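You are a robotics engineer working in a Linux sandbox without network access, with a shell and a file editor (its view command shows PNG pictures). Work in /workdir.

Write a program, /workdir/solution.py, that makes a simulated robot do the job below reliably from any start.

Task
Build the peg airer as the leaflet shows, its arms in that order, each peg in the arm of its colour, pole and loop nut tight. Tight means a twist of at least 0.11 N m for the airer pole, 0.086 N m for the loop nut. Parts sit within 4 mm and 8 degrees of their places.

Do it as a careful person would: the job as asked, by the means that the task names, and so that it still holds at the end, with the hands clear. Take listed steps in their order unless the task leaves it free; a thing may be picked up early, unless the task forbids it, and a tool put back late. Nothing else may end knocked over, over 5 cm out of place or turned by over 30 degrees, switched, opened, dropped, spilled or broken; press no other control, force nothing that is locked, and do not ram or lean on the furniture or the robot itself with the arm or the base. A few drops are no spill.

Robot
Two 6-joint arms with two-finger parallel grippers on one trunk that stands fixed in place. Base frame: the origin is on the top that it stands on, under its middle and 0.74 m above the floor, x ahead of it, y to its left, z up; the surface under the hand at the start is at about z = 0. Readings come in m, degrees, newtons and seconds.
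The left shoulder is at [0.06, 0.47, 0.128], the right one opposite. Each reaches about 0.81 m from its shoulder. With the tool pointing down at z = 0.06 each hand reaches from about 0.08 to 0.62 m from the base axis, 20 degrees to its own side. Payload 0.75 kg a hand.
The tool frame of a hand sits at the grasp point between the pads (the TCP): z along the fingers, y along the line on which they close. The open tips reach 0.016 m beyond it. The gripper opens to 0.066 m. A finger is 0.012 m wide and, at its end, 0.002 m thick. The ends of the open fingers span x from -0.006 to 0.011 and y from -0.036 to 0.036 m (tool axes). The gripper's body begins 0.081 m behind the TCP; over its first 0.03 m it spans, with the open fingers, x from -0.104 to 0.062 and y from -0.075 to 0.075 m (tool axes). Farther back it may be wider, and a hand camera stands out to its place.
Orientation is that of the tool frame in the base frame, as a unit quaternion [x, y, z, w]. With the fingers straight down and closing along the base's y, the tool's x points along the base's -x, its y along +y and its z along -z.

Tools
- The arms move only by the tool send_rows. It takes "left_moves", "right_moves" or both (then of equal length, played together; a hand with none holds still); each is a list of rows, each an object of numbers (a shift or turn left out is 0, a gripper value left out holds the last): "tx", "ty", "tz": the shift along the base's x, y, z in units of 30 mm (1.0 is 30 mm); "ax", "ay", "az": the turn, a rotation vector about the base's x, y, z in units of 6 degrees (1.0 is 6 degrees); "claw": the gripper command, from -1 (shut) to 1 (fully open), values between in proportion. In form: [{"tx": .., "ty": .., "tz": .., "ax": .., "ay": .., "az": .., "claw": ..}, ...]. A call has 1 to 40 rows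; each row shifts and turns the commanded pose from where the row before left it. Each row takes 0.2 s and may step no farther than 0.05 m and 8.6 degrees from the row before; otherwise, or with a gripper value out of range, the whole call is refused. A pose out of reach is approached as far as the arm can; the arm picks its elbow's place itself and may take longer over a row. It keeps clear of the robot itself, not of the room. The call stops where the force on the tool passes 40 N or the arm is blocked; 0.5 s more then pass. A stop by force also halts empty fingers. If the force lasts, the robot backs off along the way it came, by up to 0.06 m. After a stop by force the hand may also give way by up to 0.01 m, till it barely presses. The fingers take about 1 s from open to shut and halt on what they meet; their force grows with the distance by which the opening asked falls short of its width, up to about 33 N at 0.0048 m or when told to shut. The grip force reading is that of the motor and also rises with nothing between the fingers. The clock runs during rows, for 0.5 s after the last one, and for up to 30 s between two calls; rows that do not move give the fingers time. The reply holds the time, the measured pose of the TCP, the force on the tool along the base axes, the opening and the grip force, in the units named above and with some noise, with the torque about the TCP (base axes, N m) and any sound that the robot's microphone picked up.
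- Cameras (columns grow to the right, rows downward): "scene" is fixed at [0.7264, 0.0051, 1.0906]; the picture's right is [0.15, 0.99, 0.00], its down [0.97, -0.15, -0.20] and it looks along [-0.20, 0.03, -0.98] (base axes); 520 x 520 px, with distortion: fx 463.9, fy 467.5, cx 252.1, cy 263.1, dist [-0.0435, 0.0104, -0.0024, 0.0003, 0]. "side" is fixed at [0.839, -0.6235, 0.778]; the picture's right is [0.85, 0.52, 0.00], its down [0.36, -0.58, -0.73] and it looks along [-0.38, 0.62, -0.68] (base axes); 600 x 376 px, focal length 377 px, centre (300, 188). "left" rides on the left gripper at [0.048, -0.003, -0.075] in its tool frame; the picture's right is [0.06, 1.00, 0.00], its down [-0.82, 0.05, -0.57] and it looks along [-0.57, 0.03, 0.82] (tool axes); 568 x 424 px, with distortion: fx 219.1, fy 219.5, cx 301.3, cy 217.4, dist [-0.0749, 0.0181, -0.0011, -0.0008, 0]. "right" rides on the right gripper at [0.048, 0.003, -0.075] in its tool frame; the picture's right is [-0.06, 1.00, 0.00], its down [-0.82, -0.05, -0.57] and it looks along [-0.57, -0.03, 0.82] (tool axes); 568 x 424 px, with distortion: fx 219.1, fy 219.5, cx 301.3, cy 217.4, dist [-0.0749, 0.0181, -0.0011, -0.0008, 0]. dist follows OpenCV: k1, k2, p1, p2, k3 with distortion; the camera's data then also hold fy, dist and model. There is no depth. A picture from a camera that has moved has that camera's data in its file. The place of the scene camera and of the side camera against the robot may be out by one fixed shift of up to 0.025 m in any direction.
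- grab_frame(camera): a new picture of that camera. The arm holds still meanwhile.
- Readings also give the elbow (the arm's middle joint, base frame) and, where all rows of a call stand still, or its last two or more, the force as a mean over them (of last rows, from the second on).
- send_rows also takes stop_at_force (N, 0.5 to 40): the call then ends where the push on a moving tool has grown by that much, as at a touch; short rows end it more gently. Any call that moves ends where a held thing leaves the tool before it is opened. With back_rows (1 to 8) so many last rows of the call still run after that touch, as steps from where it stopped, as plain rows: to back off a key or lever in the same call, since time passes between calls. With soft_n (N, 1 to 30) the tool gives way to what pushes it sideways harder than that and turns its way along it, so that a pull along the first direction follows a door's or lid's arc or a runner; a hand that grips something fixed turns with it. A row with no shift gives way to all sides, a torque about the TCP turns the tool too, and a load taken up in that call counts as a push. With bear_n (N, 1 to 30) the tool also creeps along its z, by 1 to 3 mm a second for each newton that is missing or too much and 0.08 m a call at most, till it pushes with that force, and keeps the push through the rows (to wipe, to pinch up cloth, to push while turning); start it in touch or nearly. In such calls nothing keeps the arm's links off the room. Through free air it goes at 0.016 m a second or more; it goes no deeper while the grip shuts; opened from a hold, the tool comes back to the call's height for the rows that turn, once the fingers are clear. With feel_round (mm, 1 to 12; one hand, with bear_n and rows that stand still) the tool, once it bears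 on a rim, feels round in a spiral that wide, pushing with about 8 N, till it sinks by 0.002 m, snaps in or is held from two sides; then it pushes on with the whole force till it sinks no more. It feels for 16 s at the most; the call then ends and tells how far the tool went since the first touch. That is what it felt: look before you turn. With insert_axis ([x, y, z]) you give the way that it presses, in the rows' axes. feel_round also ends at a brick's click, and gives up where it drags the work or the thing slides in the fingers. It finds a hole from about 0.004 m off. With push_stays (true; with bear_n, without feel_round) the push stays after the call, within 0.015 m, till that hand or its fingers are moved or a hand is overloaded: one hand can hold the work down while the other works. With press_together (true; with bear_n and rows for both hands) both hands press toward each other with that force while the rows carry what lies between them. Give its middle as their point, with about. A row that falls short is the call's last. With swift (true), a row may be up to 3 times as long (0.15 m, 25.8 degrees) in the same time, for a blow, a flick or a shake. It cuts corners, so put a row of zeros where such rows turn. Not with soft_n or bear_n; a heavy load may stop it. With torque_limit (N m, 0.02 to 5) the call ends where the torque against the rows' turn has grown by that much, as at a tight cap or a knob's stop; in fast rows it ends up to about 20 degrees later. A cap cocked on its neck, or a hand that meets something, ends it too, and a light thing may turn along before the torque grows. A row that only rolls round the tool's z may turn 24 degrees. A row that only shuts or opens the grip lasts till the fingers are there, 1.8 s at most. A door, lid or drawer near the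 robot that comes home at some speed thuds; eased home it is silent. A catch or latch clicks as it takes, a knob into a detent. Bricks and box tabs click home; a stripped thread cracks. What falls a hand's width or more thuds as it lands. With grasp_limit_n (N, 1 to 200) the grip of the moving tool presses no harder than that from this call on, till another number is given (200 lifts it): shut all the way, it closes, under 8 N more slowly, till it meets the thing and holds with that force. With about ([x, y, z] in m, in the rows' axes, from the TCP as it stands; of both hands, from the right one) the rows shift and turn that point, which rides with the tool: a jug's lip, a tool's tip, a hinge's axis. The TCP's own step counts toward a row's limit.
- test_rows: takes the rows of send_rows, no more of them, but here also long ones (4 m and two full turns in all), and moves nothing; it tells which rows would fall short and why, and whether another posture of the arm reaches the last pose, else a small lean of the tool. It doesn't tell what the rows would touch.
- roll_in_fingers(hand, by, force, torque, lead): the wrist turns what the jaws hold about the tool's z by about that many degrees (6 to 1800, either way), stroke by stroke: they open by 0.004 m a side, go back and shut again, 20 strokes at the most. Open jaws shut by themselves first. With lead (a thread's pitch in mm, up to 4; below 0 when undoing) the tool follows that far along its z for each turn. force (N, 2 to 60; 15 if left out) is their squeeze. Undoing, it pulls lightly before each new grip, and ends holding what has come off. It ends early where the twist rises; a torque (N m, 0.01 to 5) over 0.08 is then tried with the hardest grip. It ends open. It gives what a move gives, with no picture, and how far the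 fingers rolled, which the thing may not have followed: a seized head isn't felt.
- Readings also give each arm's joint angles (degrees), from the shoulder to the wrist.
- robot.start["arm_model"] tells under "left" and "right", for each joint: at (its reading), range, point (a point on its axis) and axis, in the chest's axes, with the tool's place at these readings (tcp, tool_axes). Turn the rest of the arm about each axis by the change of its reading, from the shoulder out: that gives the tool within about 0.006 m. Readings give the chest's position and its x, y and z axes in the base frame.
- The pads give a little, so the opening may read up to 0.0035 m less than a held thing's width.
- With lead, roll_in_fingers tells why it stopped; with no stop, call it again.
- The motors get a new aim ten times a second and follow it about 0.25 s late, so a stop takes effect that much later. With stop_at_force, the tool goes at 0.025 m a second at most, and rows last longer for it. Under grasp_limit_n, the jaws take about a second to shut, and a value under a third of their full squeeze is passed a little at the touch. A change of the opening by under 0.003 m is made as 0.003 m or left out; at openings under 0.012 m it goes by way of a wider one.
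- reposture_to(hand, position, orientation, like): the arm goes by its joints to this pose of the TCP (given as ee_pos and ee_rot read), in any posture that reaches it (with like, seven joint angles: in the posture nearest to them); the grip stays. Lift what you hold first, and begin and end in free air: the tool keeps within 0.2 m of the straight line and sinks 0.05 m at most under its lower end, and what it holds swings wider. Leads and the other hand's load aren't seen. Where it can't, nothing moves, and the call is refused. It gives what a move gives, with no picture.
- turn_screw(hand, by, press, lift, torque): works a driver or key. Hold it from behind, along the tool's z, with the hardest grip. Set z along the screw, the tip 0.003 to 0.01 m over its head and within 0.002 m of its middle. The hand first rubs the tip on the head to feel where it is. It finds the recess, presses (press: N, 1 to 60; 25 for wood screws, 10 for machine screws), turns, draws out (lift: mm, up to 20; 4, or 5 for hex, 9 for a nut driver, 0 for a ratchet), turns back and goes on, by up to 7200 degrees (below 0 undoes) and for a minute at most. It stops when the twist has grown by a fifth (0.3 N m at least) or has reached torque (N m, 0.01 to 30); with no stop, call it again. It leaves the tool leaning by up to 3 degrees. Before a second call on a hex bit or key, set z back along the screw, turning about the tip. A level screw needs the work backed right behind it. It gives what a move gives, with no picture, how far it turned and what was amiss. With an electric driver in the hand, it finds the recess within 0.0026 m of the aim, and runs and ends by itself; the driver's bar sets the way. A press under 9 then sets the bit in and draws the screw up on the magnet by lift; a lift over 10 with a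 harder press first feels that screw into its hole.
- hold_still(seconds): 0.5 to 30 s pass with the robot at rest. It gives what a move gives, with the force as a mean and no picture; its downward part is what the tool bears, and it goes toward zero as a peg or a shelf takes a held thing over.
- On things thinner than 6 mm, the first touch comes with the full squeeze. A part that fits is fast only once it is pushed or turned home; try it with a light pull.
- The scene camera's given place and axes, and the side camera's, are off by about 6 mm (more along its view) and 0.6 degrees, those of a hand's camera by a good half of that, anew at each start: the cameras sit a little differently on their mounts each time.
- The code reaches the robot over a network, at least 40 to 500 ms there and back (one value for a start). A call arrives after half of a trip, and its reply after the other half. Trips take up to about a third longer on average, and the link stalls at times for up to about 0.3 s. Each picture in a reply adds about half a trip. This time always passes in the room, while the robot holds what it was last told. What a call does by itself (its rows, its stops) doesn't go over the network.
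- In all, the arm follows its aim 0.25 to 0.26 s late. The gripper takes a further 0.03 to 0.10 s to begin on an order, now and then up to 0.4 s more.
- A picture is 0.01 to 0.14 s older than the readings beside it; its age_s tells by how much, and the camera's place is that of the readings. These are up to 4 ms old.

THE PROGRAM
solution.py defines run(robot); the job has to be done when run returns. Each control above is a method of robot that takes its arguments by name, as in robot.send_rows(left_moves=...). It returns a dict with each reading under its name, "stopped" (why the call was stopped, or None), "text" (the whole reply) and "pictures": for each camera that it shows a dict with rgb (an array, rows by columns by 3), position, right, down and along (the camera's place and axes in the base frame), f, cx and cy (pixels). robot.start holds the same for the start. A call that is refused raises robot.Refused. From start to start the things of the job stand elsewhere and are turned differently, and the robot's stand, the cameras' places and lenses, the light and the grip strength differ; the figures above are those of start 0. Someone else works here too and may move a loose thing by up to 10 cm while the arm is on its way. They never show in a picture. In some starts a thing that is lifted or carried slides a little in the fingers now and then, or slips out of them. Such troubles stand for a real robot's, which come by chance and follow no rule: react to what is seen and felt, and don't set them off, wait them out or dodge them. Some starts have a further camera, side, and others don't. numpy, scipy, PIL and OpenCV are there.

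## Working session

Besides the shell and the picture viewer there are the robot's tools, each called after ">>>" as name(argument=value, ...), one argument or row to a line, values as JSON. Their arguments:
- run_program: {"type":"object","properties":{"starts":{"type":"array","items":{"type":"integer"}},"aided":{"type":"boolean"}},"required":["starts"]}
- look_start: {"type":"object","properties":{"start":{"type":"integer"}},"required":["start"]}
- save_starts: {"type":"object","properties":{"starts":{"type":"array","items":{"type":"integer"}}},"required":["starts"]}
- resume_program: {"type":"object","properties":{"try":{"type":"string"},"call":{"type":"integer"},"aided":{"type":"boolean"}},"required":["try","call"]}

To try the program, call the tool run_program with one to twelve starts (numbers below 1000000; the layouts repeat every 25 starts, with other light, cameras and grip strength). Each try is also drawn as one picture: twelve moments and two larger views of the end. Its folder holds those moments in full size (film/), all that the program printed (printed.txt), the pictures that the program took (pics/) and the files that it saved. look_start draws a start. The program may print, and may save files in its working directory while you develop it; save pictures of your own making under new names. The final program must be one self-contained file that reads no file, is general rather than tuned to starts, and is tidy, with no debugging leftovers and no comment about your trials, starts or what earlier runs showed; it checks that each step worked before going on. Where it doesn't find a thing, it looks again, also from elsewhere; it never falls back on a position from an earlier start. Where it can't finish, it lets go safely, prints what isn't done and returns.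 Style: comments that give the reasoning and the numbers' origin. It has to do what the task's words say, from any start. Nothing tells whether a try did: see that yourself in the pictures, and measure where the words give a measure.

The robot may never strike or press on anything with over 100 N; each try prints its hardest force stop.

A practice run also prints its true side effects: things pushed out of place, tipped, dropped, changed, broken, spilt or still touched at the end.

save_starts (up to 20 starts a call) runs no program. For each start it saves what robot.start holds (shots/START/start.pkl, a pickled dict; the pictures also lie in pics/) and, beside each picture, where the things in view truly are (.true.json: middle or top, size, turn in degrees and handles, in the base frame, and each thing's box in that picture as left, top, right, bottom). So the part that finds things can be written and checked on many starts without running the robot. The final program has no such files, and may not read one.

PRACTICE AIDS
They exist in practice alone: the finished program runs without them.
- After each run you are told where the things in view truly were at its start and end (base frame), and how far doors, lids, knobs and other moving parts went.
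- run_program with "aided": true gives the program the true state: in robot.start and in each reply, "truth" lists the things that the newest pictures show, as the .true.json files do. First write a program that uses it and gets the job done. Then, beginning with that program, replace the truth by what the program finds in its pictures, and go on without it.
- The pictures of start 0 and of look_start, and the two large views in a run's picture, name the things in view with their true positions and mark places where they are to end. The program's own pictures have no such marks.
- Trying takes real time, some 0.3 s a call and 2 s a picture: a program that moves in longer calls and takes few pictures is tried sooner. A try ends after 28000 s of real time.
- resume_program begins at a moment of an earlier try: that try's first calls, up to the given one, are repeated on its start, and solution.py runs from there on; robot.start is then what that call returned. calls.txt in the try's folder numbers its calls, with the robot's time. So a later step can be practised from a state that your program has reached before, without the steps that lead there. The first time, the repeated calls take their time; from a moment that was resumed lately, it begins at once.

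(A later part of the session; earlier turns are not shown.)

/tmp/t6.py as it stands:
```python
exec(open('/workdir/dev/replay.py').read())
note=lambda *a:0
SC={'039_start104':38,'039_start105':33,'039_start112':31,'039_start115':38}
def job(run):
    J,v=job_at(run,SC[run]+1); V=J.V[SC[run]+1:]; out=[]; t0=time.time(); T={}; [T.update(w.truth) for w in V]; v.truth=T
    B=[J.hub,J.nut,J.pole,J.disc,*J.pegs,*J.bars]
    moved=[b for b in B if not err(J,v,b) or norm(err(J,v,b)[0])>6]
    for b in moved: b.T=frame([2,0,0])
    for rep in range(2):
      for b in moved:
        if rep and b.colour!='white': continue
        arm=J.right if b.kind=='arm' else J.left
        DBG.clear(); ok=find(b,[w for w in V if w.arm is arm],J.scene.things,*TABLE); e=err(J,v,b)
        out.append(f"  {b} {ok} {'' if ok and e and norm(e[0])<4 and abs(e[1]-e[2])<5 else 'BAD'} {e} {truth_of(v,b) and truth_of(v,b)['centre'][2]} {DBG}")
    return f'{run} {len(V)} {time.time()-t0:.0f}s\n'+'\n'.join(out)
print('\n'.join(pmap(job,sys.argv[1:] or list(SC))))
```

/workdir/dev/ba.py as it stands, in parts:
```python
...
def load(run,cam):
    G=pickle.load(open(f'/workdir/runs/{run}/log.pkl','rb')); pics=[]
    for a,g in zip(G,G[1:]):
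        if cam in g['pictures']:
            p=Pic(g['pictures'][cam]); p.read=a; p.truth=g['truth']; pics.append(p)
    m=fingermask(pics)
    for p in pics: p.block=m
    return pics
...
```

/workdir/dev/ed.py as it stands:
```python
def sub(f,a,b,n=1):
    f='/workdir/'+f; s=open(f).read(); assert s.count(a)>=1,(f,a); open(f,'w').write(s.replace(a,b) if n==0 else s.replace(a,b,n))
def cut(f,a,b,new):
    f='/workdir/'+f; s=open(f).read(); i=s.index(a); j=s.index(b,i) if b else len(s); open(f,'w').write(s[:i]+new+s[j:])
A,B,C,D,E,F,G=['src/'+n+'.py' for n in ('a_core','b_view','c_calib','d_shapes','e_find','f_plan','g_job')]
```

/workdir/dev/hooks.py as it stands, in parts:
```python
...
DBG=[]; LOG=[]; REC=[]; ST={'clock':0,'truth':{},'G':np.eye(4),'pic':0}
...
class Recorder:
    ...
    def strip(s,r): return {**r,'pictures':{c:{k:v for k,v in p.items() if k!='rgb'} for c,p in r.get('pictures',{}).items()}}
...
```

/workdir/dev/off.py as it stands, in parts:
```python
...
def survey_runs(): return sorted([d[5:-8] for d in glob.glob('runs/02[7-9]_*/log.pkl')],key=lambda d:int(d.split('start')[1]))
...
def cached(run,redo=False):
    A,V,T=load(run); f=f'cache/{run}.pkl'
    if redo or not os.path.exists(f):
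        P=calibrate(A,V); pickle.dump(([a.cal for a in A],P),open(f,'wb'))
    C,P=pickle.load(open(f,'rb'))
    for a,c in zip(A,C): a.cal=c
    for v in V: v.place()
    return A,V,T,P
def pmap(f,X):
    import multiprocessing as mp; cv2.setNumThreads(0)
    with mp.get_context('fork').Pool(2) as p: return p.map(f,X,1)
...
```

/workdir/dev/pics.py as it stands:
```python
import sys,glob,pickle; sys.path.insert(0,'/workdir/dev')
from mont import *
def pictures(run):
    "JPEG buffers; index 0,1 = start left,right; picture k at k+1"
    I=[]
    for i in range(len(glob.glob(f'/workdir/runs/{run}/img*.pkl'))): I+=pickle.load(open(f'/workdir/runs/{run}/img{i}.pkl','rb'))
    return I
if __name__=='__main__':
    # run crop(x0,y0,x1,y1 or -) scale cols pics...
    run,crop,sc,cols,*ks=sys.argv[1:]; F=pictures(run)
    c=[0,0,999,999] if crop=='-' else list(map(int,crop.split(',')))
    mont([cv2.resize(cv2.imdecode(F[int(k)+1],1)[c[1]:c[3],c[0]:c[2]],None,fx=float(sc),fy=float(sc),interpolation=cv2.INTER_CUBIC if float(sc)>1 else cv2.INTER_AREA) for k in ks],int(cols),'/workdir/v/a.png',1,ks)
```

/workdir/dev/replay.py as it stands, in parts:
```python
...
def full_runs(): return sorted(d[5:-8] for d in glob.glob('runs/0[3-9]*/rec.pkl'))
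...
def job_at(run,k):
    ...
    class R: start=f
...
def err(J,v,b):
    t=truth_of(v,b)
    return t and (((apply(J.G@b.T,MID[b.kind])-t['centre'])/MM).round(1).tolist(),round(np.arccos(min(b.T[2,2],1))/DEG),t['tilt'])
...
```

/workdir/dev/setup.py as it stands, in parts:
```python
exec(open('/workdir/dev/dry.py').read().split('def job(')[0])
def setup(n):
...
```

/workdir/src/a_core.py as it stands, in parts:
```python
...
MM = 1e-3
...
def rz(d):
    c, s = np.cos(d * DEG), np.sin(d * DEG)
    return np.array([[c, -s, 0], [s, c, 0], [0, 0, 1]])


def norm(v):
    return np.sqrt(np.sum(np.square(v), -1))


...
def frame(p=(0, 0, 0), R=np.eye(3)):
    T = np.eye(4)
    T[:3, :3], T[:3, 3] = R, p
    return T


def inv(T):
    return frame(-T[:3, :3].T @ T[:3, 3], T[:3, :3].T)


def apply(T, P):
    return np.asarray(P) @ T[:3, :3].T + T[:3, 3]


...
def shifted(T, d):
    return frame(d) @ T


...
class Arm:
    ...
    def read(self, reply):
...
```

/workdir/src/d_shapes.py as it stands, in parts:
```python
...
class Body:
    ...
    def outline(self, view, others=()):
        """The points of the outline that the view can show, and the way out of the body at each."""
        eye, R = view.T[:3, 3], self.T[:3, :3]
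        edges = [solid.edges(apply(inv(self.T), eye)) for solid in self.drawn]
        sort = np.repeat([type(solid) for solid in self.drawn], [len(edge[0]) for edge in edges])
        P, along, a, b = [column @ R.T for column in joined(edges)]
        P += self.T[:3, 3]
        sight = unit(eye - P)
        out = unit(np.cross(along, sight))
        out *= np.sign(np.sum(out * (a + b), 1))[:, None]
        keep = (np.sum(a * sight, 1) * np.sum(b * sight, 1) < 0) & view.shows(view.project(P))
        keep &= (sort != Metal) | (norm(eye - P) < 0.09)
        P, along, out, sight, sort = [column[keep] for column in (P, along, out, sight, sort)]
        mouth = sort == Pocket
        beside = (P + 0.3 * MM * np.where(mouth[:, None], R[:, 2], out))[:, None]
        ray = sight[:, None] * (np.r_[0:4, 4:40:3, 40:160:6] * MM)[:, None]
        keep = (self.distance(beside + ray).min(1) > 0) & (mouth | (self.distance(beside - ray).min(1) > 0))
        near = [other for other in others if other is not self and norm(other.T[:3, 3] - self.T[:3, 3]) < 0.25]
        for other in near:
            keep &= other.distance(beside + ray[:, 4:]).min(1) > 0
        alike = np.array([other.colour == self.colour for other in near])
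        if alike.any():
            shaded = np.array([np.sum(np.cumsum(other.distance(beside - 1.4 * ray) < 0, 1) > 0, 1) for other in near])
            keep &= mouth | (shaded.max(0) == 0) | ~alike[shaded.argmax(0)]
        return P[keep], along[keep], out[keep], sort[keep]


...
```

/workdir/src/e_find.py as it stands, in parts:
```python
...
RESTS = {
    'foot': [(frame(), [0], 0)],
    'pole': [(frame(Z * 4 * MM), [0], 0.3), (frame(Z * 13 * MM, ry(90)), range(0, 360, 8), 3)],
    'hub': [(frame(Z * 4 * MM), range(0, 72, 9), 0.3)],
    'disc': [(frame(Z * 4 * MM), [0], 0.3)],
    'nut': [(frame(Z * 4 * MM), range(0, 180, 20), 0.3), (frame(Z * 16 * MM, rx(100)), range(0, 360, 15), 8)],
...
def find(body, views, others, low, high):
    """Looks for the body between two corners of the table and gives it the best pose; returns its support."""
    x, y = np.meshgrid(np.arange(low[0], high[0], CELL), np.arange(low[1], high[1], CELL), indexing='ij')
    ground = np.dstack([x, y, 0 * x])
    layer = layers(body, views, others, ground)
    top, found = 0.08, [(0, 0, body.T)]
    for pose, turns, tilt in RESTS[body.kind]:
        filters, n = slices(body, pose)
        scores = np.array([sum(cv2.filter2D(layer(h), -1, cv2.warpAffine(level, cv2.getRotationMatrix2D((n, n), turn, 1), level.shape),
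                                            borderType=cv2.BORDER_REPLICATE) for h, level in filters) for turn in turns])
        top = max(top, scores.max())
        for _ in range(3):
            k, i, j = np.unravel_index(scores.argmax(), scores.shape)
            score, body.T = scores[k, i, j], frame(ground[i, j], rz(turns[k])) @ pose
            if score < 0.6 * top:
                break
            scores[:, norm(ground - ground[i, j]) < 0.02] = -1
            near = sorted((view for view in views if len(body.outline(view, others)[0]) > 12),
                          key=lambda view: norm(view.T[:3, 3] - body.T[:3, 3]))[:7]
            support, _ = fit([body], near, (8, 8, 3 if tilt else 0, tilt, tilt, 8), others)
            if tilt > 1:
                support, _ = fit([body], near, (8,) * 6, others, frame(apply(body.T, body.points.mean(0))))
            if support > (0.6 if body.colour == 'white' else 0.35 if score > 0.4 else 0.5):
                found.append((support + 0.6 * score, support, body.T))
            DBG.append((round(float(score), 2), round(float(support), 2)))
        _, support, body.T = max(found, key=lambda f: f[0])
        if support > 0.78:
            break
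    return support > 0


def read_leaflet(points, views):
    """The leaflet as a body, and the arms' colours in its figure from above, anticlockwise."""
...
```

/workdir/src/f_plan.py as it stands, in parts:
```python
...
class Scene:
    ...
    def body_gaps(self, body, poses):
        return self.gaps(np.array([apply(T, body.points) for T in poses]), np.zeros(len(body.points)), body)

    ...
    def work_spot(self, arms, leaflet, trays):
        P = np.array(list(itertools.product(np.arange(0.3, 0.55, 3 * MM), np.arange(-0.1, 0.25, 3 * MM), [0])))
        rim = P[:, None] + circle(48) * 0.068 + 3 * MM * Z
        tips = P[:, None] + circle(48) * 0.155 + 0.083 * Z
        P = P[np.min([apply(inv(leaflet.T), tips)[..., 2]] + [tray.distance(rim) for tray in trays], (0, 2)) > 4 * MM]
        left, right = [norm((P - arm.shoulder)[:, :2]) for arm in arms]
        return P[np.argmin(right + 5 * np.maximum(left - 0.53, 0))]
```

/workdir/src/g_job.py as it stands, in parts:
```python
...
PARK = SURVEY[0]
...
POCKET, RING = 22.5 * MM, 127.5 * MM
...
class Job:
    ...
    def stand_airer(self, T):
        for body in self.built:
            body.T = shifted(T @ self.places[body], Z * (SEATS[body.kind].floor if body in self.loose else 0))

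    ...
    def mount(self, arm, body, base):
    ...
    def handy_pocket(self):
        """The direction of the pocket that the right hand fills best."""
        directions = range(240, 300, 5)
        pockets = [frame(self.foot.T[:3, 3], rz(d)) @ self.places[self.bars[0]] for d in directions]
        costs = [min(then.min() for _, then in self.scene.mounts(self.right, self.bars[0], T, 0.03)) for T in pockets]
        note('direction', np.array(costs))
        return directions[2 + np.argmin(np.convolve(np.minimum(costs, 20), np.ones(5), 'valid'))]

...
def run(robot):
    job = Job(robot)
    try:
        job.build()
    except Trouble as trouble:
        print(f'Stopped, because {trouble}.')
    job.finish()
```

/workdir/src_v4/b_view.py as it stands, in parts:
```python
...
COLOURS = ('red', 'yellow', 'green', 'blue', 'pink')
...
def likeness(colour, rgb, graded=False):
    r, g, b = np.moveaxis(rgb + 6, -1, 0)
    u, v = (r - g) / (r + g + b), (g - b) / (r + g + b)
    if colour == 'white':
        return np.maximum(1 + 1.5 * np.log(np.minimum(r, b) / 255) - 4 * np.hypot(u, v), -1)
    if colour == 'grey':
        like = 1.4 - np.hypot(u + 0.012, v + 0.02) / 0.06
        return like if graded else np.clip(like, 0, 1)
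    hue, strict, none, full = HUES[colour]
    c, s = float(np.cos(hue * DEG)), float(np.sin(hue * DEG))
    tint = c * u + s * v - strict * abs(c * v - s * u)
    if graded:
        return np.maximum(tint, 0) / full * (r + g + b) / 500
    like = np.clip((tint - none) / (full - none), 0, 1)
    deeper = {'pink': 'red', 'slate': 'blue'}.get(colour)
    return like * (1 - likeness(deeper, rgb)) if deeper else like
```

View /workdir/v/a.png

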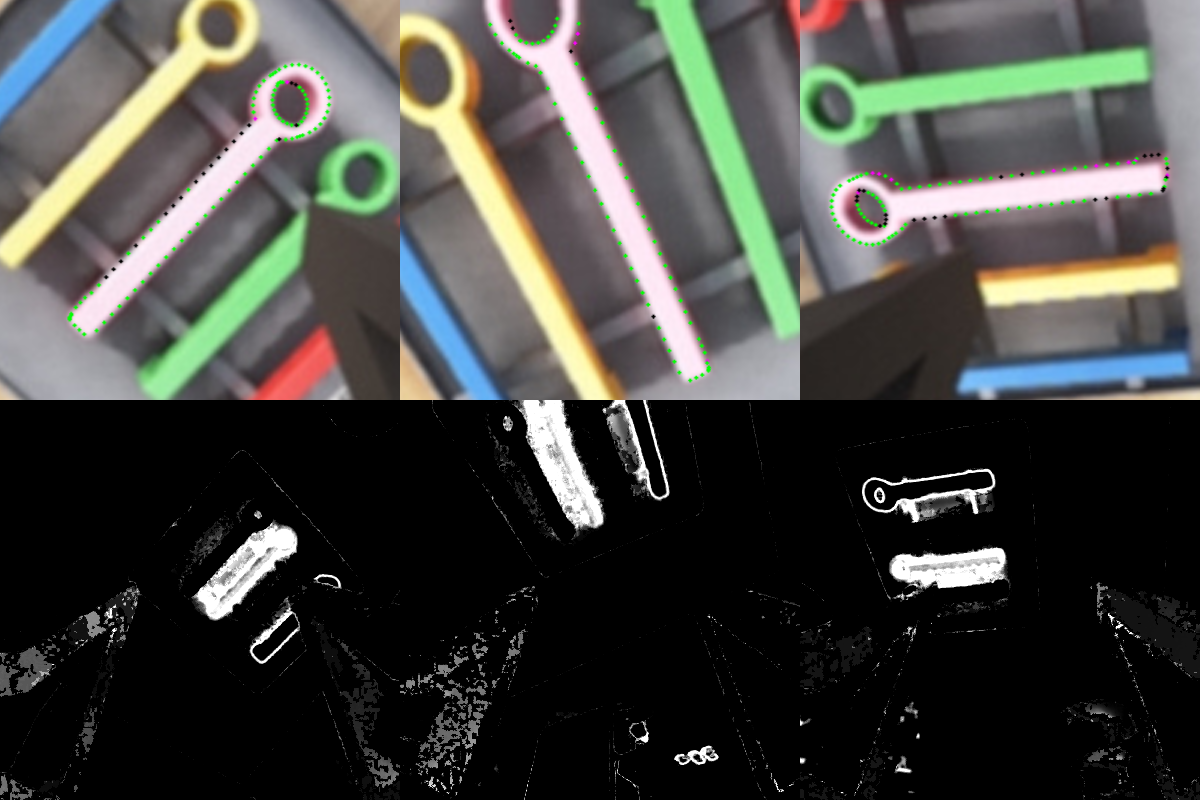

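```bash
cd /workdir && cat dev/ev_find.py; ls runs | tr '\n' ' '; ls shots | wc -l
```

```text
exec(open('/workdir/dev/off.py').read())
MID={'arm':(.068,0,.016),'peg':(0,0,.038),'foot':(0,0,.016),'hub':(0,0,.0185),'disc':(0,0,.006),'nut':(0,0,.025),'pole':(0,0,.076),'parts tray':(0,0,.037),'arm tray':(0,0,.012)}
def job(run):
    global note
    out=[]; note=lambda *a:out.append(' '.join(str(np.round(x,2)) if not isinstance(x,(str,tuple)) else ''.join(y[0] for y in x) for x in a))
    A,V,T,P=cached(run); G,F=pickle.load(open(f'cache/{run}.fit','rb')); t0=time.time()
    lf,order=read_leaflet(P,V); W=[lf]; 
    if 'airer leaflet' in T: out.append(str(((apply(inv(G)@lf.T,[0,.153,0])-T['airer leaflet']['centre'])/MM).round()))
    L=[v for v in V if v.arm.name=='left']; R=[v for v in V if v.arm.name=='right']
    todo=[('foot','slate',V,(.25,-.25),(.7,.25)),('parts tray','grey',L,(.25,.05),(.78,.6)),('arm tray','grey',R,(.25,-.65),(.78,0))]+[(k,c,L,None,None) for k,c in (('hub','white'),('pole','white'),('nut','white'),('disc','slate'))]+[('arm',c,R,(.28,-.58),(.7,-.08)) for c in COLOURS]+[('peg',c,L,(.22,0),(.76,.62)) for c in COLOURS]
    ss=[]
    for k,c,vs,lo,hi in todo:
        if lo is None and len(W)<4: continue
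        if lo is None: lo,hi=W[2].T[:2,3]-.16,W[2].T[:2,3]+.16
        b=Body(k,c); DBG.clear(); s=find(b,vs,W,lo,hi); ss.append(int(s*100))
        if b.T is None: out.append(f'\n  MISSING {b} {DBG}'); continue
        W.append(b); t=[t for n,t in T.items() if n.endswith(k) and (c not in COLOURS or c in n)][0]
        e=(apply(inv(G)@b.T,MID[k])-t['centre'])/MM; tilt=np.arccos(b.T[2,2])/DEG; dy=wrap(bearing((inv(G)@b.T)[:3,0])-t['yaw']+{'hub':18,'parts tray':90,'arm tray':90}.get(k,0),{'hub':72,'nut':180,'arm':360,'parts tray':360,'arm tray':360}.get(k,1e-9))
        if norm(e)>2.8 or abs(tilt-t['tilt'])>2.5 or abs(dy)>2 or s<.6: out.append(f'\n  {b} {e.round(1)} tilt {tilt:.0f}/{t["tilt"]} dy {dy:.1f} {DBG}')
    pickle.dump([(b.kind,b.colour,b.T) for b in W],open(f'cache/{run}.world','wb'))
    return f'{run[9:]} t{time.time()-t0:.0f} min {min(ss)} '+' '.join(out)
print('\n'.join(pmap(job,survey_runs())))
003_start0 004_start0 005_start0 006_start0 006_start25 006_start50 007_start0 007_start1 008_start0 008_start1 009_start0 010_start0 011_start0 012_start0 013_start0 014_start0 015_start0 016_start0 017_start0 018_start0 019_start0 020_start0 021_start0 022_start0 023_start0 024_start0 025_start0 026_start0 027_start0 027_start102 027_start103 027_start25 028_start106 028_start107 028_start108 028_start109 028_start110 028_start111 028_start113 028_start114 028_start117 028_start121 028_start123 028_start124 029_start101 029_start104 029_start105 029_start112 029_start115 029_start116 029_start118 029_start119 029_start120 029_start122 030_start0 030_start117 030_start118 031_start104 031_start107 031_start110 031_start118 032_start128 032_start131 032_start133 032_start145 033_start128 033_start133 033_start144 033_start145 034_start126 034_start128 034_start133 034_start145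 035_start126 035_start128 035_start133 035_start145 036_start101 036_start102 036_start103 036_start104 036_start105 036_start106 036_start107 037_start127 037_start134 037_start138 037_start169 038_start127 038_start134 038_start138 038_start146 039_start104 039_start105 039_start112 039_start115 039_start127 039_start134 039_start146 40
```

```bash
cd /workdir && cat > dev/ev_survey.py <<'E'
exec(open('/workdir/dev/replay.py').read())
note=lambda *a:0
def job(run):
    if run<'030':
        A,V,T,P=cached(run); G=inv(pickle.load(open(f'cache/{run}.fit','rb'))[0]); lf=read_leaflet(P,V)[0]
    else:
        J,v=job_at(run,25); V=J.V[1:25]; T={}; [T.update(w.truth) for w in V]; G=J.G; lf=J.leaflet
    W=[lf]; out=[]; L=[v for v in V if v.arm.name=='left']; R=[v for v in V if v.arm.name=='right']; st={}
    class v: truth=T
    class J: pass
    J.G=G
    for bodies, pictures, low, high in (([('foot','slate')], V, (0.25, -0.25), (0.7, 0.25)),([('arm tray','grey')]+[('arm',c) for c in COLOURS], R, (0.25, -0.65), (0.78, 0)),([('parts tray','grey'),('hub','white'),('pole','white'),('nut','white'),('disc','slate')]+[('peg',c) for c in COLOURS],L, (0.22, 0), (0.78, 0.62))):
        for k,c in bodies:
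            b=Body(k,c); DBG.clear(); ok=find(b,pictures,W,low,high)
            if ok: W.append(b)
            e=ok and err(J,v,b); st[str(b)]=max(DBG,key=lambda d:d[1]+.6*d[0])
            if not ok or norm(e[0])>3.5 or abs(e[1]-e[2])>5 or st[str(b)][1]<.65: out.append(f'  {b} {ok} {e} {DBG[:7]}')
    return f'{run}\n'+'\n'.join(out) if out else '',st
runs=sys.argv[1:] or survey_runs()+[r for r in full_runs() if r>='038']
O=pmap(job,runs)
print('\n'.join(o for o,_ in O if o))
for n in O[0][1]:
    a=np.array([s[n] for _,s in O]); print(n,'score',a[:,0].min(),a[:,0].mean().round(2),'support',a[:,1].min(),a[:,1].mean().round(2),end=' | ')
E
python3 - <<'E'
exec(open('/workdir/dev/ed.py').read())
cut(B,"    if graded:\n        return np.maximum(tint",None,"""    bright = (r + g + b) / 500
    if graded:
        like = np.maximum(tint, 0) / full * bright
    else:
        like = np.clip((tint - none) / (full - none), 0, 1)
    if colour == 'pink':
        return like * np.minimum(bright, 1) ** 2 * (1 - likeness('red', rgb))
    return like * (1 - likeness('blue', rgb)) if colour == 'slate' and not graded else like
""")
sub(D,"keep &= (sort != Metal) | (norm(eye - P) < 0.09)","keep &= (sort != Metal) | (norm(eye - P) < 0.09) | (R[2, 2] < 0.5)")
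E
time python3 dev/ev_survey.py
```

```text
[ WARN:0@0.211] global loadsave.cpp:275 findDecoder imread_('runs/027_start0/pics/000_left.png'): can't open/read file: check file path/integrity
[ WARN:0@0.211] global loadsave.cpp:275 findDecoder imread_('runs/027_start25/pics/000_left.png'): can't open/read file: check file path/integrity
[ WARN:0@0.216] global loadsave.cpp:275 findDecoder imread_('runs/029_start101/pics/000_left.png'): can't open/read file: check file path/integrity
[ WARN:0@0.216] global loadsave.cpp:275 findDecoder imread_('runs/027_start102/pics/000_left.png'): can't open/read file: check file path/integrity
[ WARN:0@0.220] global loadsave.cpp:275 findDecoder imread_('runs/027_start103/pics/000_left.png'): can't open/read file: check file path/integrity
[ WARN:0@0.222] global loadsave.cpp:275 findDecoder imread_('runs/029_start104/pics/000_left.png'): can't open/read file: check file path/integrity
[ WARN:0@0.226] global loadsave.cpp:275 findDecoder imread_('runs/028_start106/pics/000_left.png'): can't open/read file: check file path/integrity
[ WARN:0@0.226] global loadsave.cpp:275 findDecoder imread_('runs/029_start105/pics/000_left.png'): can't open/read file: check file path/integrity
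[ WARN:0@0.229] global loadsave.cpp:275 findDecoder imread_('runs/028_start107/pics/000_left.png'): can't open/read file: check file path/integrity
[ WARN:0@0.229] global loadsave.cpp:275 findDecoder imread_('runs/028_start108/pics/000_left.png'): can't open/read file: check file path/integrity
[ WARN:0@0.232] global loadsave.cpp:275 findDecoder imread_('runs/028_start109/pics/000_left.png'): can't open/read file: check file path/integrity
[ WARN:0@0.232] global loadsave.cpp:275 findDecoder imread_('runs/028_start110/pics/000_left.png'): can't open/read file: check file path/integrity
[ WARN:0@0.234] global loadsave.cpp:275 findDecoder imread_('runs/028_start111/pics/000_left.png'): can't open/read file: check file path/integrity
[ WARN:0@0.235] global loadsave.cpp:275 findDecoder imread_('runs/029_start112/pics/000_left.png'): can't open/read file: check file path/integrity
[ WARN:0@0.239] global loadsave.cpp:275 findDecoder imread_('runs/028_start113/pics/000_left.png'): can't open/read file: check file path/integrity
[ WARN:0@0.240] global loadsave.cpp:275 findDecoder imread_('runs/028_start114/pics/000_left.png'): can't open/read file: check file path/integrity
[ WARN:0@0.242] global loadsave.cpp:275 findDecoder imread_('runs/029_start115/pics/000_left.png'): can't open/read file: check file path/integrity
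[ WARN:0@0.243] global loadsave.cpp:275 findDecoder imread_('runs/029_start116/pics/000_left.png'): can't open/read file: check file path/integrity
[ WARN:0@0.244] global loadsave.cpp:275 findDecoder imread_('runs/028_start117/pics/000_left.png'): can't open/read file: check file path/integrity
[ WARN:0@0.246] global loadsave.cpp:275 findDecoder imread_('runs/029_start118/pics/000_left.png'): can't open/read file: check file path/integrity
[ WARN:0@0.251] global loadsave.cpp:275 findDecoder imread_('runs/029_start120/pics/000_left.png'): can't open/read file: check file path/integrity
[ WARN:0@0.253] global loadsave.cpp:275 findDecoder imread_('runs/029_start119/pics/000_left.png'): can't open/read file: check file path/integrity
[ WARN:0@0.253] global loadsave.cpp:275 findDecoder imread_('runs/028_start121/pics/000_left.png'): can't open/read file: check file path/integrity
[ WARN:0@0.257] global loadsave.cpp:275 findDecoder imread_('runs/028_start123/pics/000_left.png'): can't open/read file: check file path/integrity
[ WARN:0@0.260] global loadsave.cpp:275 findDecoder imread_('runs/029_start122/pics/000_left.png'): can't open/read file: check file path/integrity
[ WARN:0@0.261] global loadsave.cpp:275 findDecoder imread_('runs/028_start124/pics/000_left.png'): can't open/read file: check file path/integrity
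multiprocessing.pool.RemoteTraceback: 
"""
Traceback (most recent call last):
  File "/workdir/dev/ev_survey.py", line 5, in job
    A,V,T,P=cached(run); G=inv(pickle.load(open(f'cache/{run}.fit','rb'))[0]); lf=read_leaflet(P,V)[0]
            ~~~~~~^^^^^
  File "<string>", line 17, in cached
  File "<string>", line 11, in load
  File "<string>", line 10, in <lambda>
TypeError: 'NoneType' object is not subscriptable
"""

The above exception was the direct cause of the following exception:

Traceback (most recent call last):
  File "/workdir/dev/ev_survey.py", line 20, in <module>
    O=pmap(job,runs)
  File "<string>", line 26, in pmap
TypeError: 'NoneType' object is not subscriptable

real	2m11.843s
user	3m54.308s
sys	0m1.293s
```

```bash
cd /workdir && sed -i "s/runs=sys.argv\[1:\] or survey_runs()+/runs=sys.argv[1:] or /" dev/ev_survey.py && time python3 dev/ev_survey.py 2>&1 | tail -30; python3 /tmp/t6.py | grep "BAD\|pole" | cut -c1-220
```

```text
039_start134
  white nut True ([34.0, -15.8, -32.2], 117, 0) [(0.45, 0.76), (0.33, 0.14), (0.31, 0.2), (0.34, 0.82), (0.33, 0.84), (0.33, 0.28)]
slate foot score 0.7 0.75 support 0.84 0.88 | grey arm tray score 0.53 0.58 support 0.69 0.74 | red arm score 0.57 0.63 support 0.83 0.89 | yellow arm score 0.28 0.58 support 0.81 0.86 | green arm score 0.55 0.59 support 0.85 0.89 | blue arm score 0.31 0.56 support 0.86 0.88 | pink arm score 0.36 0.53 support 0.77 0.87 | grey parts tray score 0.54 0.59 support 0.66 0.7 | white hub score 0.52 0.62 support 0.94 0.97 | white pole score 0.29 0.36 support 0.92 0.95 | white nut score 0.33 0.52 support 0.8 0.88 | slate disc score 0.46 0.55 support 0.8 0.86 | red peg score 0.51 0.56 support 0.84 0.89 | yellow peg score 0.5 0.54 support 0.91 0.95 | green peg score 0.53 0.58 support 0.83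 0.9 | blue peg score 0.36 0.47 support 0.76 0.86 | pink peg score 0.47 0.51 support 0.74 0.83 |   white nut False BAD ([1424.6, -361.1, -4.0], 0, 0) 0.029 [(0.6, 0.32), (0.59, 0.35), (0.57, 0.18), (0.44, 0.2), (0.42, 0.21), (0.42, 0.24)]
  white pole True  ([0.8, -1.3, -2.1], 81, 80) 0.028 [(0.43, 0.28), (0.42, 0.39), (0.38, 0.28), (0.69, 0.78), (0.68, 0.88), (0.57, 0.6)]
  red peg True BAD ([-0.9, -1.1, -0.2], 91, 83) 0.01 [(0.22, 0.19), (0.2, 0.22), (0.15, 0.14), (0.62, 0.95), (0.53, 0.49), (0.45, 0.37)]
  yellow peg True BAD ([-1.1, -0.2, 1.8], 89, 83) 0.01 [(0.22, 0.36), (0.21, 0.4), (0.2, 0.36), (0.43, 0.91), (0.43, 0.47), (0.37, 0.72)]
  white pole True  ([0.8, -1.3, -2.1], 81, 80) 0.028 [(0.43, 0.28), (0.42, 0.39), (0.38, 0.29), (0.69, 0.78), (0.68, 0.88), (0.57, 0.6)]
  white pole True  ([0.7, 0.2, -1.7], 92, 90) 0.015 [(0.37, 0.43), (0.29, 0.23), (0.26, 0.24), (0.69, 0.85), (0.69, 0.69), (0.53, 0.6)]
  slate disc True BAD ([-0.6, -0.3, -2.9], 0, 14) 0.012 [(0.69, 0.85), (0.49, 0.25), (0.44, 0.25)]
  white pole True  ([0.7, 0.2, -1.7], 92, 90) 0.015 [(0.37, 0.43), (0.29, 0.23), (0.26, 0.24), (0.69, 0.85), (0.69, 0.69), (0.53, 0.6)]
  white pole True  ([0.1, -0.7, -0.2], 0, 0) 0.08 [(0.44, 0.95), (0.29, 0.15)]
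  blue arm True BAD ([1.2, 1.9, -1.3], 95, 100) 0.025 [(0.53, 0.45), (0.52, 0.38), (0.52, 0.46), (0.56, 0.48), (0.55, 0.48), (0.53, 0.46), (0.55, 0.66), (0.52, 0.43), (0.5, 0.43), (0.59, 0.75), (0.52, 0.41), (0.51, 0.75)
  white pole True  ([0.1, -0.7, -0.2], 0, 0) 0.08 [(0.44, 0.95), (0.29, 0.15)]
  white hub False BAD ([1390.8, -170.5, -6.5], 0, 153) 0.025 [(0.43, 0.33)]
  yellow arm True BAD ([2.4, -1.7, -7.2], 93, 137) 0.019 [(0.36, 0.59), (0.35, 0.38), (0.33, 0.2), (0.43, 0.68), (0.42, 0.41), (0.4, 0.3), (0.55, 0.44), (0.53, 0.47), (0.51, 0.63), (0.56, 0.72), (0.54, 0.44), (0.53, 0.67
  white hub False BAD ([1390.8, -170.5, -6.5], 0, 153) 0.025 [(0.43, 0.33)]
real	2m10.047s
user	3m51.431s
sys	0m1.140s
```

```bash
cd /workdir && python3 - <<'E'
exec(open('/workdir/dev/ed.py').read())
sub(E,"    for pose, turns, tilt in RESTS[body.kind]:\n","    for fallen, (pose, turns, tilt) in enumerate(RESTS[body.kind]):\n")
sub(E,"""            if support > (0.6 if body.colour == 'white' else 0.35 if score > 0.4 else 0.5):
                found.append((support + 0.6 * score, support, body.T))
""","""            sunk = apply(body.T, body.points)[:, 2].min() < -5 * MM
            if not sunk and support > (0.6 if body.colour == 'white' else 0.35 if score > 0.4 else 0.5):
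                found.append((support + 0.6 * score - 0.1 * bool(fallen), support, body.T))
""")
sub(E,"        if support > 0.78:\n","        if support > 0.78 and not fallen:\n")
E
python3 dev/ev_survey.py 039_start134 039_start112 2>&1 | tail -3 | cut -c1-300; cat dev/dry.py
```

```text
slate foot score 0.7 0.72 support 0.86 0.86 | grey arm tray score 0.56 0.58 support 0.74 0.74 | red arm score 0.6 0.62 support 0.84 0.9 | yellow arm score 0.28 0.46 support 0.85 0.85 | green arm score 0.55 0.58 support 0.86 0.9 | blue arm score 0.31 0.45 support 0.87 0.88 | pink arm score 0.36 0.46 
exec(open('/workdir/dev/off.py').read())
import traceback
spy=peek=lambda *a:None
def steer(self,aims,rest=0,most=0): self.aim=aims[-1]; self.q=self.aim.copy(); self.reply['left_moment']=[0,0,.3*(J.turned[J.nut]>2200 if J.nut in J.built else J.turned[J.pole]>1100)]
PLAY=PLAY*0
Arm.steer=steer
def jaws(self,w):
    self.width=min(w,OPEN)
    if w==0:
        d,w=min((norm((t.T@g.pose)[:3,3]-apply(self.tool(),PAD)),g.width) for t in J.scene.things for g in GRIPS.get(t.kind,()))
        if d<.01: self.width=w
    return self.width
Arm.jaws=jaws
def seat(self,point,place,rim,floor,*a,**k):
    self.line(shifted(self.tool(),np.r_[place[:2],floor]-apply(self.tool(),point))); return True
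Arm.seat=seat
fit=lambda *a,**k:(1,50)
Job.in_sight=lambda s,b,v:True
ST['n']=0; Job.see_airer=lambda s,v:s.stand_airer(s.foot.T)
class V_: pass
def look(self,arm):
    if not arm.load: arm.jaws(OPEN)
    v=V_(); v.q=arm.q; return v
Job.check_peg=lambda s,p,v:(s.loose.discard(p),s.stand_airer(s.foot.T)); Job.look=look; Job.inspect=lambda s,a:s.stand_airer(s.foot.T); Job.search=lambda s,b:0
def job(run):
    global J,note
    out=[]; note=lambda *a:out.append(' '.join(str(np.round(x,2)) if isinstance(x,(np.ndarray,float)) else str(x) for x in a)) if a[0].strip() not in ('settle','refit','grip','stroke','mount','drag','height','proud','bear') else 0
    class R: start=pickle.load(open(f'runs/{run}/log.pkl','rb'))[0]
    J=Job(R); t0=time.time()
    for a,c in zip(J.arms,pickle.load(open(f'cache/{run}.pkl','rb'))[0]): a.cal=c; a.sag=np.zeros(6); a.q=a.aim=PARK.copy()
    def survey():
        W=pickle.load(open(f'cache/{run}.world','rb')); J.leaflet=Body(*W[0]); J.places.update({p:frame(R=rz(72*k))@frame([o,0,h]) for P,o,h in ((J.bars,POCKET,.116),(J.pegs,POCKET+RING,.0835)) for k,p in enumerate(P)})
        J.scene.things=[J.leaflet,J.foot,J.disc,J.hub,J.pole,J.nut,*J.trays,*J.bars,*J.pegs]
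        for b in J.scene.things: b.T=[w[2] for w in W if w[:2]==(b.kind,b.colour)][0]
    J.survey=survey
    try: J.build(); J.finish(); res='OK'
    except Exception as e: res='FAIL '+(str(e) if isinstance(e,Trouble) else traceback.format_exc()[-260:])
    open(f'cache/{run}.dry','w').write('\n'.join(out))
    short=[o for o in dict.fromkeys(out) if o.startswith(('TROUBLE','press'))]
    return f'{run[9:]} t{time.time()-t0:.0f} {res} via {sum("via" in o for o in out)} {short}'
runs=[r for r in survey_runs() if len(sys.argv)<2 or r[9:] in sys.argv[1:]]
print('\n'.join(pmap(job,runs)))
```

```bash
cd /workdir && python3 - <<'E'
s=open('dev/dry.py').read()
s=s.replace("runs=[r for r in survey_runs()","if 'drop' in sys.argv[0]: job=None\nruns=[r for r in survey_runs()").replace("print('\\n'.join(pmap(job,runs)))","if job: print('\\n'.join(pmap(job,runs)))")
open('dev/dry.py','w').write(s)
E
cat > dev/drydrop.py <<'E'
exec(open('/workdir/dev/dry.py').read())
def case(a):
    global J,note
    kind,rest,seed=a; rng=np.random.default_rng(seed); run=survey_runs()[rng.integers(26)]
    out=[]; note=lambda *a:out.append(' '.join(str(np.round(x,2 if np.size(x)==1 else 0)) if isinstance(x,(np.ndarray,float)) else str(x).strip() for x in a)) if a[0].strip() in ('direct','via','TROUBLE') else 0
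    class R: start=pickle.load(open(f'runs/{run}/log.pkl','rb'))[0]
    J=Job(R); t0=time.time(); S=J.scene
    for a,c in zip(J.arms,pickle.load(open(f'cache/{run}.pkl','rb'))[0]): a.cal=c; a.sag=np.zeros(6); a.q=a.aim=PARK.copy()
    W=pickle.load(open(f'cache/{run}.world','rb')); J.leaflet=Body(*W[0]); J.places.update({p:frame(R=rz(72*k))@frame([o,0,h]) for P,o,h in ((J.bars,POCKET,.116),(J.pegs,POCKET+RING,.0835)) for k,p in enumerate(P)})
    S.things=[J.leaflet,J.foot,J.disc,J.hub,J.pole,J.nut,*J.trays,*J.bars,*J.pegs]
    for b in S.things: b.T=[w[2] for w in W if w[:2]==(b.kind,b.colour)][0]
    S.table=Delaunay(np.concatenate([apply(t.T,t.points) for t in S.things]+[[a.shoulder for a in J.arms]])[:,:2])
    S.canopy=Body('canopy',None,frame(S.work_spot(J.arms,J.leaflet,J.trays))); spot=S.canopy.T[:3,3]; J.foot.T=frame(spot)
    order=[J.pole,J.hub,*J.bars,J.disc,J.nut,*J.pegs]; b={'arm':J.bars[rng.integers(5)],'peg':J.pegs[rng.integers(5)]}.get(kind) or getattr(J,kind)
    for p in J.pegs:
        if norm((p.T[:3,3]-spot)[:2])<.17: p.T=frame([.3,.55,0])
    d=J.handy_pocket(); J.built+=order[:order.index(b)]; J.stand_airer(frame(spot,rz(d-72*(J.bars.index(b) if kind=='arm' else 4))))
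    pose=RESTS[kind][rest][0]; src=b.T[:3,3]*[1,1,0]; c=apply(pose,b.points).mean(0)*[1,1,0]
    while True:
        P=src+(spot-src)*rng.uniform(0,1)+np.r_[rng.normal(0,.05,2),0]; T=frame(P,rz(rng.uniform(0,360)))@frame(-c)@pose; T=shifted(T,-Z*apply(T,b.points)[:,2].min())
        for h in (0,.004,.024 if kind=='arm' else 0):
            g=S.body_gaps(b,[shifted(T,Z*h)]).min()
            if g>-.5*MM: break
        if -.5*MM<g<3*MM: b.T=shifted(T,Z*h); break
    start=b.T; arm=J.right if kind=='arm' else J.left; base={'pole':J.foot,'hub':J.pole,'arm':J.hub,'disc':J.hub,'nut':J.disc}.get(kind) or J.bars[J.pegs.index(b)]
    try: J.mount(arm,b,base); res='OK'
    except Exception as e: res='FAIL '+(str(e) if isinstance(e,Trouble) else traceback.format_exc()[-260:])
    return f"{seed} {run[9:]} {b} r{rest} at {(P[:2]/MM).round()} h{h} d{norm((P-arm.shoulder)[:2]):.2f} t{time.time()-t0:.0f} {res} {[o.replace(str(b),'') for o in out]}"
if __name__=='__main__':
    kind,rests,n=sys.argv[1:4]; s0=int(sys.argv[4]) if len(sys.argv)>4 else 0
    print('\n'.join(pmap(case,[(kind,int(rests[i%len(rests)]),i) for i in range(s0,s0+int(n))])))
E
time python3 dev/drydrop.py arm 23 12
```

```text
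0 121 blue arm r2 at [ 345. -411.] h0.004 d0.29 t2 OK ['direct  11.59 -36 (0.004, False) 4 False']
1 111 green arm r3 at [ 436. -106.] h0 d0.52 t28 FAIL the green arm cannot be picked up []
2 120 yellow arm r2 at [ 476. -291.] h0.024 d0.45 t17 FAIL the right arm cannot follow a line ['via  [ 296. -304.   85.] 0.0 20.04 18 0.01 0 True', 'direct  12.12 30 (0.008, False) 4 False']
3 120 red arm r3 at [409. -50.] h0 d0.55 t27 FAIL the red arm cannot be picked up []
4 117 pink arm r2 at [421. -99.] h0 d0.52 t2 OK ['direct  19.65 48 (0.008, False) 4 False']
5 116 pink arm r3 at [451. -96.] h0 d0.54 t28 FAIL the pink arm cannot be picked up []
6 110 green arm r2 at [ 470. -165.] h0.004 d0.51 t3 FAIL the green arm cannot be picked up []
7 123 blue arm r3 at [347. -60.] h0 d0.50 t30 FAIL the blue arm cannot be picked up []
8 117 yellow arm r2 at [ 461. -115.] h0 d0.54 t2 FAIL the right arm cannot follow a line ['direct  15.86 36 (0.008, False) 4 False']
9 109 pink arm r3 at [ 424. -284.] h0.024 d0.41 t27 FAIL the pink arm cannot be picked up []
10 119 pink arm r2 at [417.  26.] h0.024 d0.61 t2 FAIL the right arm has no clear way ['direct  18.21 48 (0.008, False) 4 False']
11 102 red arm r3 at [ 430. -157.] h0 d0.48 t35 FAIL the red arm cannot be picked up []
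real	1m56.305s
user	3m13.468s
sys	0m6.422s
```

```bash
cd /workdir && (python3 dev/drydrop.py peg 1112 12; python3 dev/drydrop.py arm 1 8; python3 dev/drydrop.py pole 1 6; python3 dev/drydrop.py nut 1 6 ) 2>&1 | cut -c1-230
```

```text
0 121 green peg r1 at [308. 503.] h0 d0.25 t3 OK ['direct  6.91 88 (0.008, False) 0 False']
1 111 blue peg r1 at [448. 140.] h0 d0.51 t9 FAIL the blue peg cannot be picked up []
2 120 red peg r1 at [261. 245.] h0 d0.30 t68 OK ['via  [487. 339.  11.] 0.09 13.48 120 0.03 0 False', 'direct  7.26 72 (0.008, False) 0 False']
3 120 red peg r2 at [353. 139.] h0 d0.44 t16 FAIL the red peg cannot be picked up []
4 117 pink peg r1 at [480.  95.] h0 d0.56 t6 FAIL the pink peg cannot be picked up []
5 116 red peg r1 at [335. 198.] h0 d0.39 t7 FAIL the red peg cannot be picked up []
6 110 green peg r1 at [254. 385.] h0 d0.21 t3 OK ['direct  6.31 88 (0.008, False) 0 False']
7 123 blue peg r2 at [332. 118.] h0 d0.44 t18 FAIL the blue peg cannot be picked up []
8 117 yellow peg r1 at [314. 279.] h0 d0.32 t3 OK ['direct  10.97 -80 (0.008, False) 0 False']
9 109 pink peg r1 at [536.  81.] h0 d0.61 t5 FAIL the pink peg cannot be picked up []
10 119 yellow peg r1 at [560. 195.] h0 d0.57 t5 FAIL the yellow peg cannot be picked up []
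11 102 blue peg r2 at [594. 181.] h0 d0.61 t20 OK ['via  [520. 342.  11.] 0.09 9.39 -120 0.01 0 False', 'direct  5.71 48 (0.008, False) 1 False']
0 121 blue arm r1 at [ 345. -411.] h0.004 d0.29 t3 OK ['direct  3.22 -18 (0.008, False) 0 False']
1 111 green arm r1 at [429. -15.] h0 d0.59 t4 FAIL the green arm cannot be picked up []
2 120 yellow arm r1 at [ 384. -170.] h0 d0.44 t2 OK ['direct  3.34 -26 (0.008, False) 0 False']
3 120 red arm r1 at [409. -50.] h0 d0.55 t2 OK ['direct  8.26 -18 (0.008, False) 0 False']
4 117 pink arm r1 at [421. -99.] h0 d0.52 t2 OK ['direct  3.29 -26 (0.008, False) 0 False']
5 116 pink arm r1 at [451. -96.] h0 d0.54 t2 OK ['direct  3.26 -22 (0.008, False) 0 False']
6 110 green arm r1 at [507. -69.] h0 d0.60 t3 OK ['direct  8.26 -34 (0.008, False) 0 True']
7 123 blue arm r1 at [347. -60.] h0 d0.50 t3 OK ['direct  8.01 -26 (0.008, False) 4 False']
0 121 white pole r1 at [461. 307.] h0.004 d0.43 t3 OK ['direct  55.3 70 (0.005, True) 0 False']
1 111 white pole r1 at [413. 384.] h0.004 d0.36 t3 FAIL the white pole cannot be picked up []
2 120 white pole r1 at [297. 206.] h0 d0.35 t2 OK ['direct  55.66 -70 (0.008, False) 0 False']
3 120 white pole r1 at [442. 249.] h0.004 d0.44 t4 FAIL the white pole cannot be picked up []
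4 117 white pole r1 at [489. 114.] h0 d0.56 t2 OK ['direct  85.87 90 (0.008, False) 0 False']
5 116 white pole r1 at [421. 152.] h0 d0.48 t66 OK ['direct  60.87 -70 (0.004, False) 0 True']
0 121 white nut r1 at [491. 125.] h0 d0.55 t5 FAIL the white nut cannot be picked up []
1 111 white nut r1 at [486. 375.] h0.004 d0.44 t4 OK ['direct  12.56 -48 (0.008, False) 0 False']
2 120 white nut r1 at [313. 204.] h0 d0.37 t5 FAIL the white nut cannot be picked up []
3 120 white nut r1 at [483. 160.] h0.004 d0.52 t5 FAIL the white nut cannot be picked up []
4 117 white nut r1 at [498. 113.] h0 d0.56 t5 FAIL the white nut cannot be picked up []
5 116 white nut r1 at [502. 270.] h0.004 d0.49 t4 OK ['direct  11.71 -48 (0.008, False) 0 False']
```

```bash
cd /workdir && cat > /tmp/a.py <<'E'
import pickle,glob,re
for f in sorted(glob.glob('runs/03*/rec.pkl')):
    R=pickle.load(open(f,'rb'))[1]; n=0
    for c,(nm,k,r) in enumerate(R):
        if r.get('stopped') and 'left the tool' in str(r['stopped']):
            h='left' if 'left_moves' in k else 'right'
            g=next(j for j in range(c,0,-1) if R[j][0]=='send_rows' and list(R[j][1].values())[0][0].get('claw')==-1)
            print(f[5:-8],c,'t since grip %.1f'%(r['clock']-R[g][2]['clock']),'calls',c-g,r['stopped'][:18],'/',len(list(k.values())[0]),R[g][2][h+'_gripper_width'],R[g][2][h+'_ee_pos'],r[h+'_ee_pos'])
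    print('   ',f[5:-8],R[-1][2].get('clock'),end='')
E
python3 /tmp/a.py
```

```text
030_start0 299 t since grip 3.1 calls 2 stopped in row 6 ( / 6 0.0205 [0.5026, 0.2615, 0.0466] [0.5009, 0.2627, 0.0994]
    030_start0 1805.9    030_start117 1803.8    030_start118 1805.0    031_start104 None031_start107 65 t since grip 4.6 calls 2 stopped in row 10  / 21 0.0072 [0.4893, -0.025, 0.039] [0.4354, 0.0108, 0.0397]
031_start107 99 t since grip 4.4 calls 2 stopped in row 9 ( / 16 0.0072 [0.4635, -0.0011, 0.038] [0.4146, 0.0313, 0.0452]
031_start107 125 t since grip 4.5 calls 2 stopped in row 9 ( / 12 0.0073 [0.4419, 0.0207, 0.0382] [0.3925, 0.0422, 0.0469]
    031_start107 1401.2031_start110 71 t since grip 5.3 calls 2 stopped in row 15  / 16 0.0073 [0.4812, 0.0422, 0.0409] [0.3939, 0.0495, 0.0509]
    031_start110 1401.7    031_start118 None    032_start128 324.5032_start131 137 t since grip 6.5 calls 2 stopped in row 6 ( / 6 0.0072 [0.4381, -0.0389, 0.0429] [0.381, 0.0736, 0.0399]
    032_start131 424.8    032_start133 272.4    032_start145 274.3    033_start128 None    033_start133 None    033_start144 1327.0033_start145 90 t since grip 8.8 calls 3 stopped in row 10  / 10 0.0072 [0.4796, -0.087, 0.0376] [0.3937, 0.0585, 0.0363]
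    033_start145 None    034_start126 429.7    034_start128 350.9    034_start133 245.2    034_start145 294.7    035_start126 1775.8    035_start128 1847.5    035_start133 1655.4035_start145 94 t since grip 7.7 calls 3 stopped in row 7 ( / 10 0.0072 [0.4804, -0.086, 0.0375] [0.3962, 0.0486, 0.0338]
    035_start145 1949.5    037_start127 1365.6    037_start134 221.2    037_start138 194.5    037_start169 1533.0    038_start127 2296.0    038_start134 568.2038_start138 426 t since grip 6.3 calls 3 stopped in row 12  / 40 0.0108 [0.4739, -0.3608, 0.034] [0.4806, -0.2759, 0.1449]
    038_start138 1468.8    038_start146 370.9039_start104 145 t since grip 3.4 calls 2 stopped in row 4 ( / 6 0.011 [0.4843, -0.4154, 0.0383] [0.4822, -0.418, 0.0744]
    039_start104 None039_start105 123 t since grip 3.0 calls 2 stopped in row 5 ( / 5 0.0111 [0.4072, -0.4023, 0.038] [0.4059, -0.4022, 0.0775]
    039_start105 None    039_start112 None    039_start115 None    039_start127 1947.0    039_start134 1749.4039_start146 143 t since grip 4.9 calls 2 stopped in row 4 ( / 10 0.0073 [0.3687, -0.1083, 0.0428] [0.3695, -0.0295, 0.0419]
039_start146 166 t since grip 5.9 calls 2 stopped in row 10  / 10 0.0072 [0.3785, -0.0637, 0.0385] [0.3862, 0.0494, 0.0371]
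    039_start146 1981.3
```

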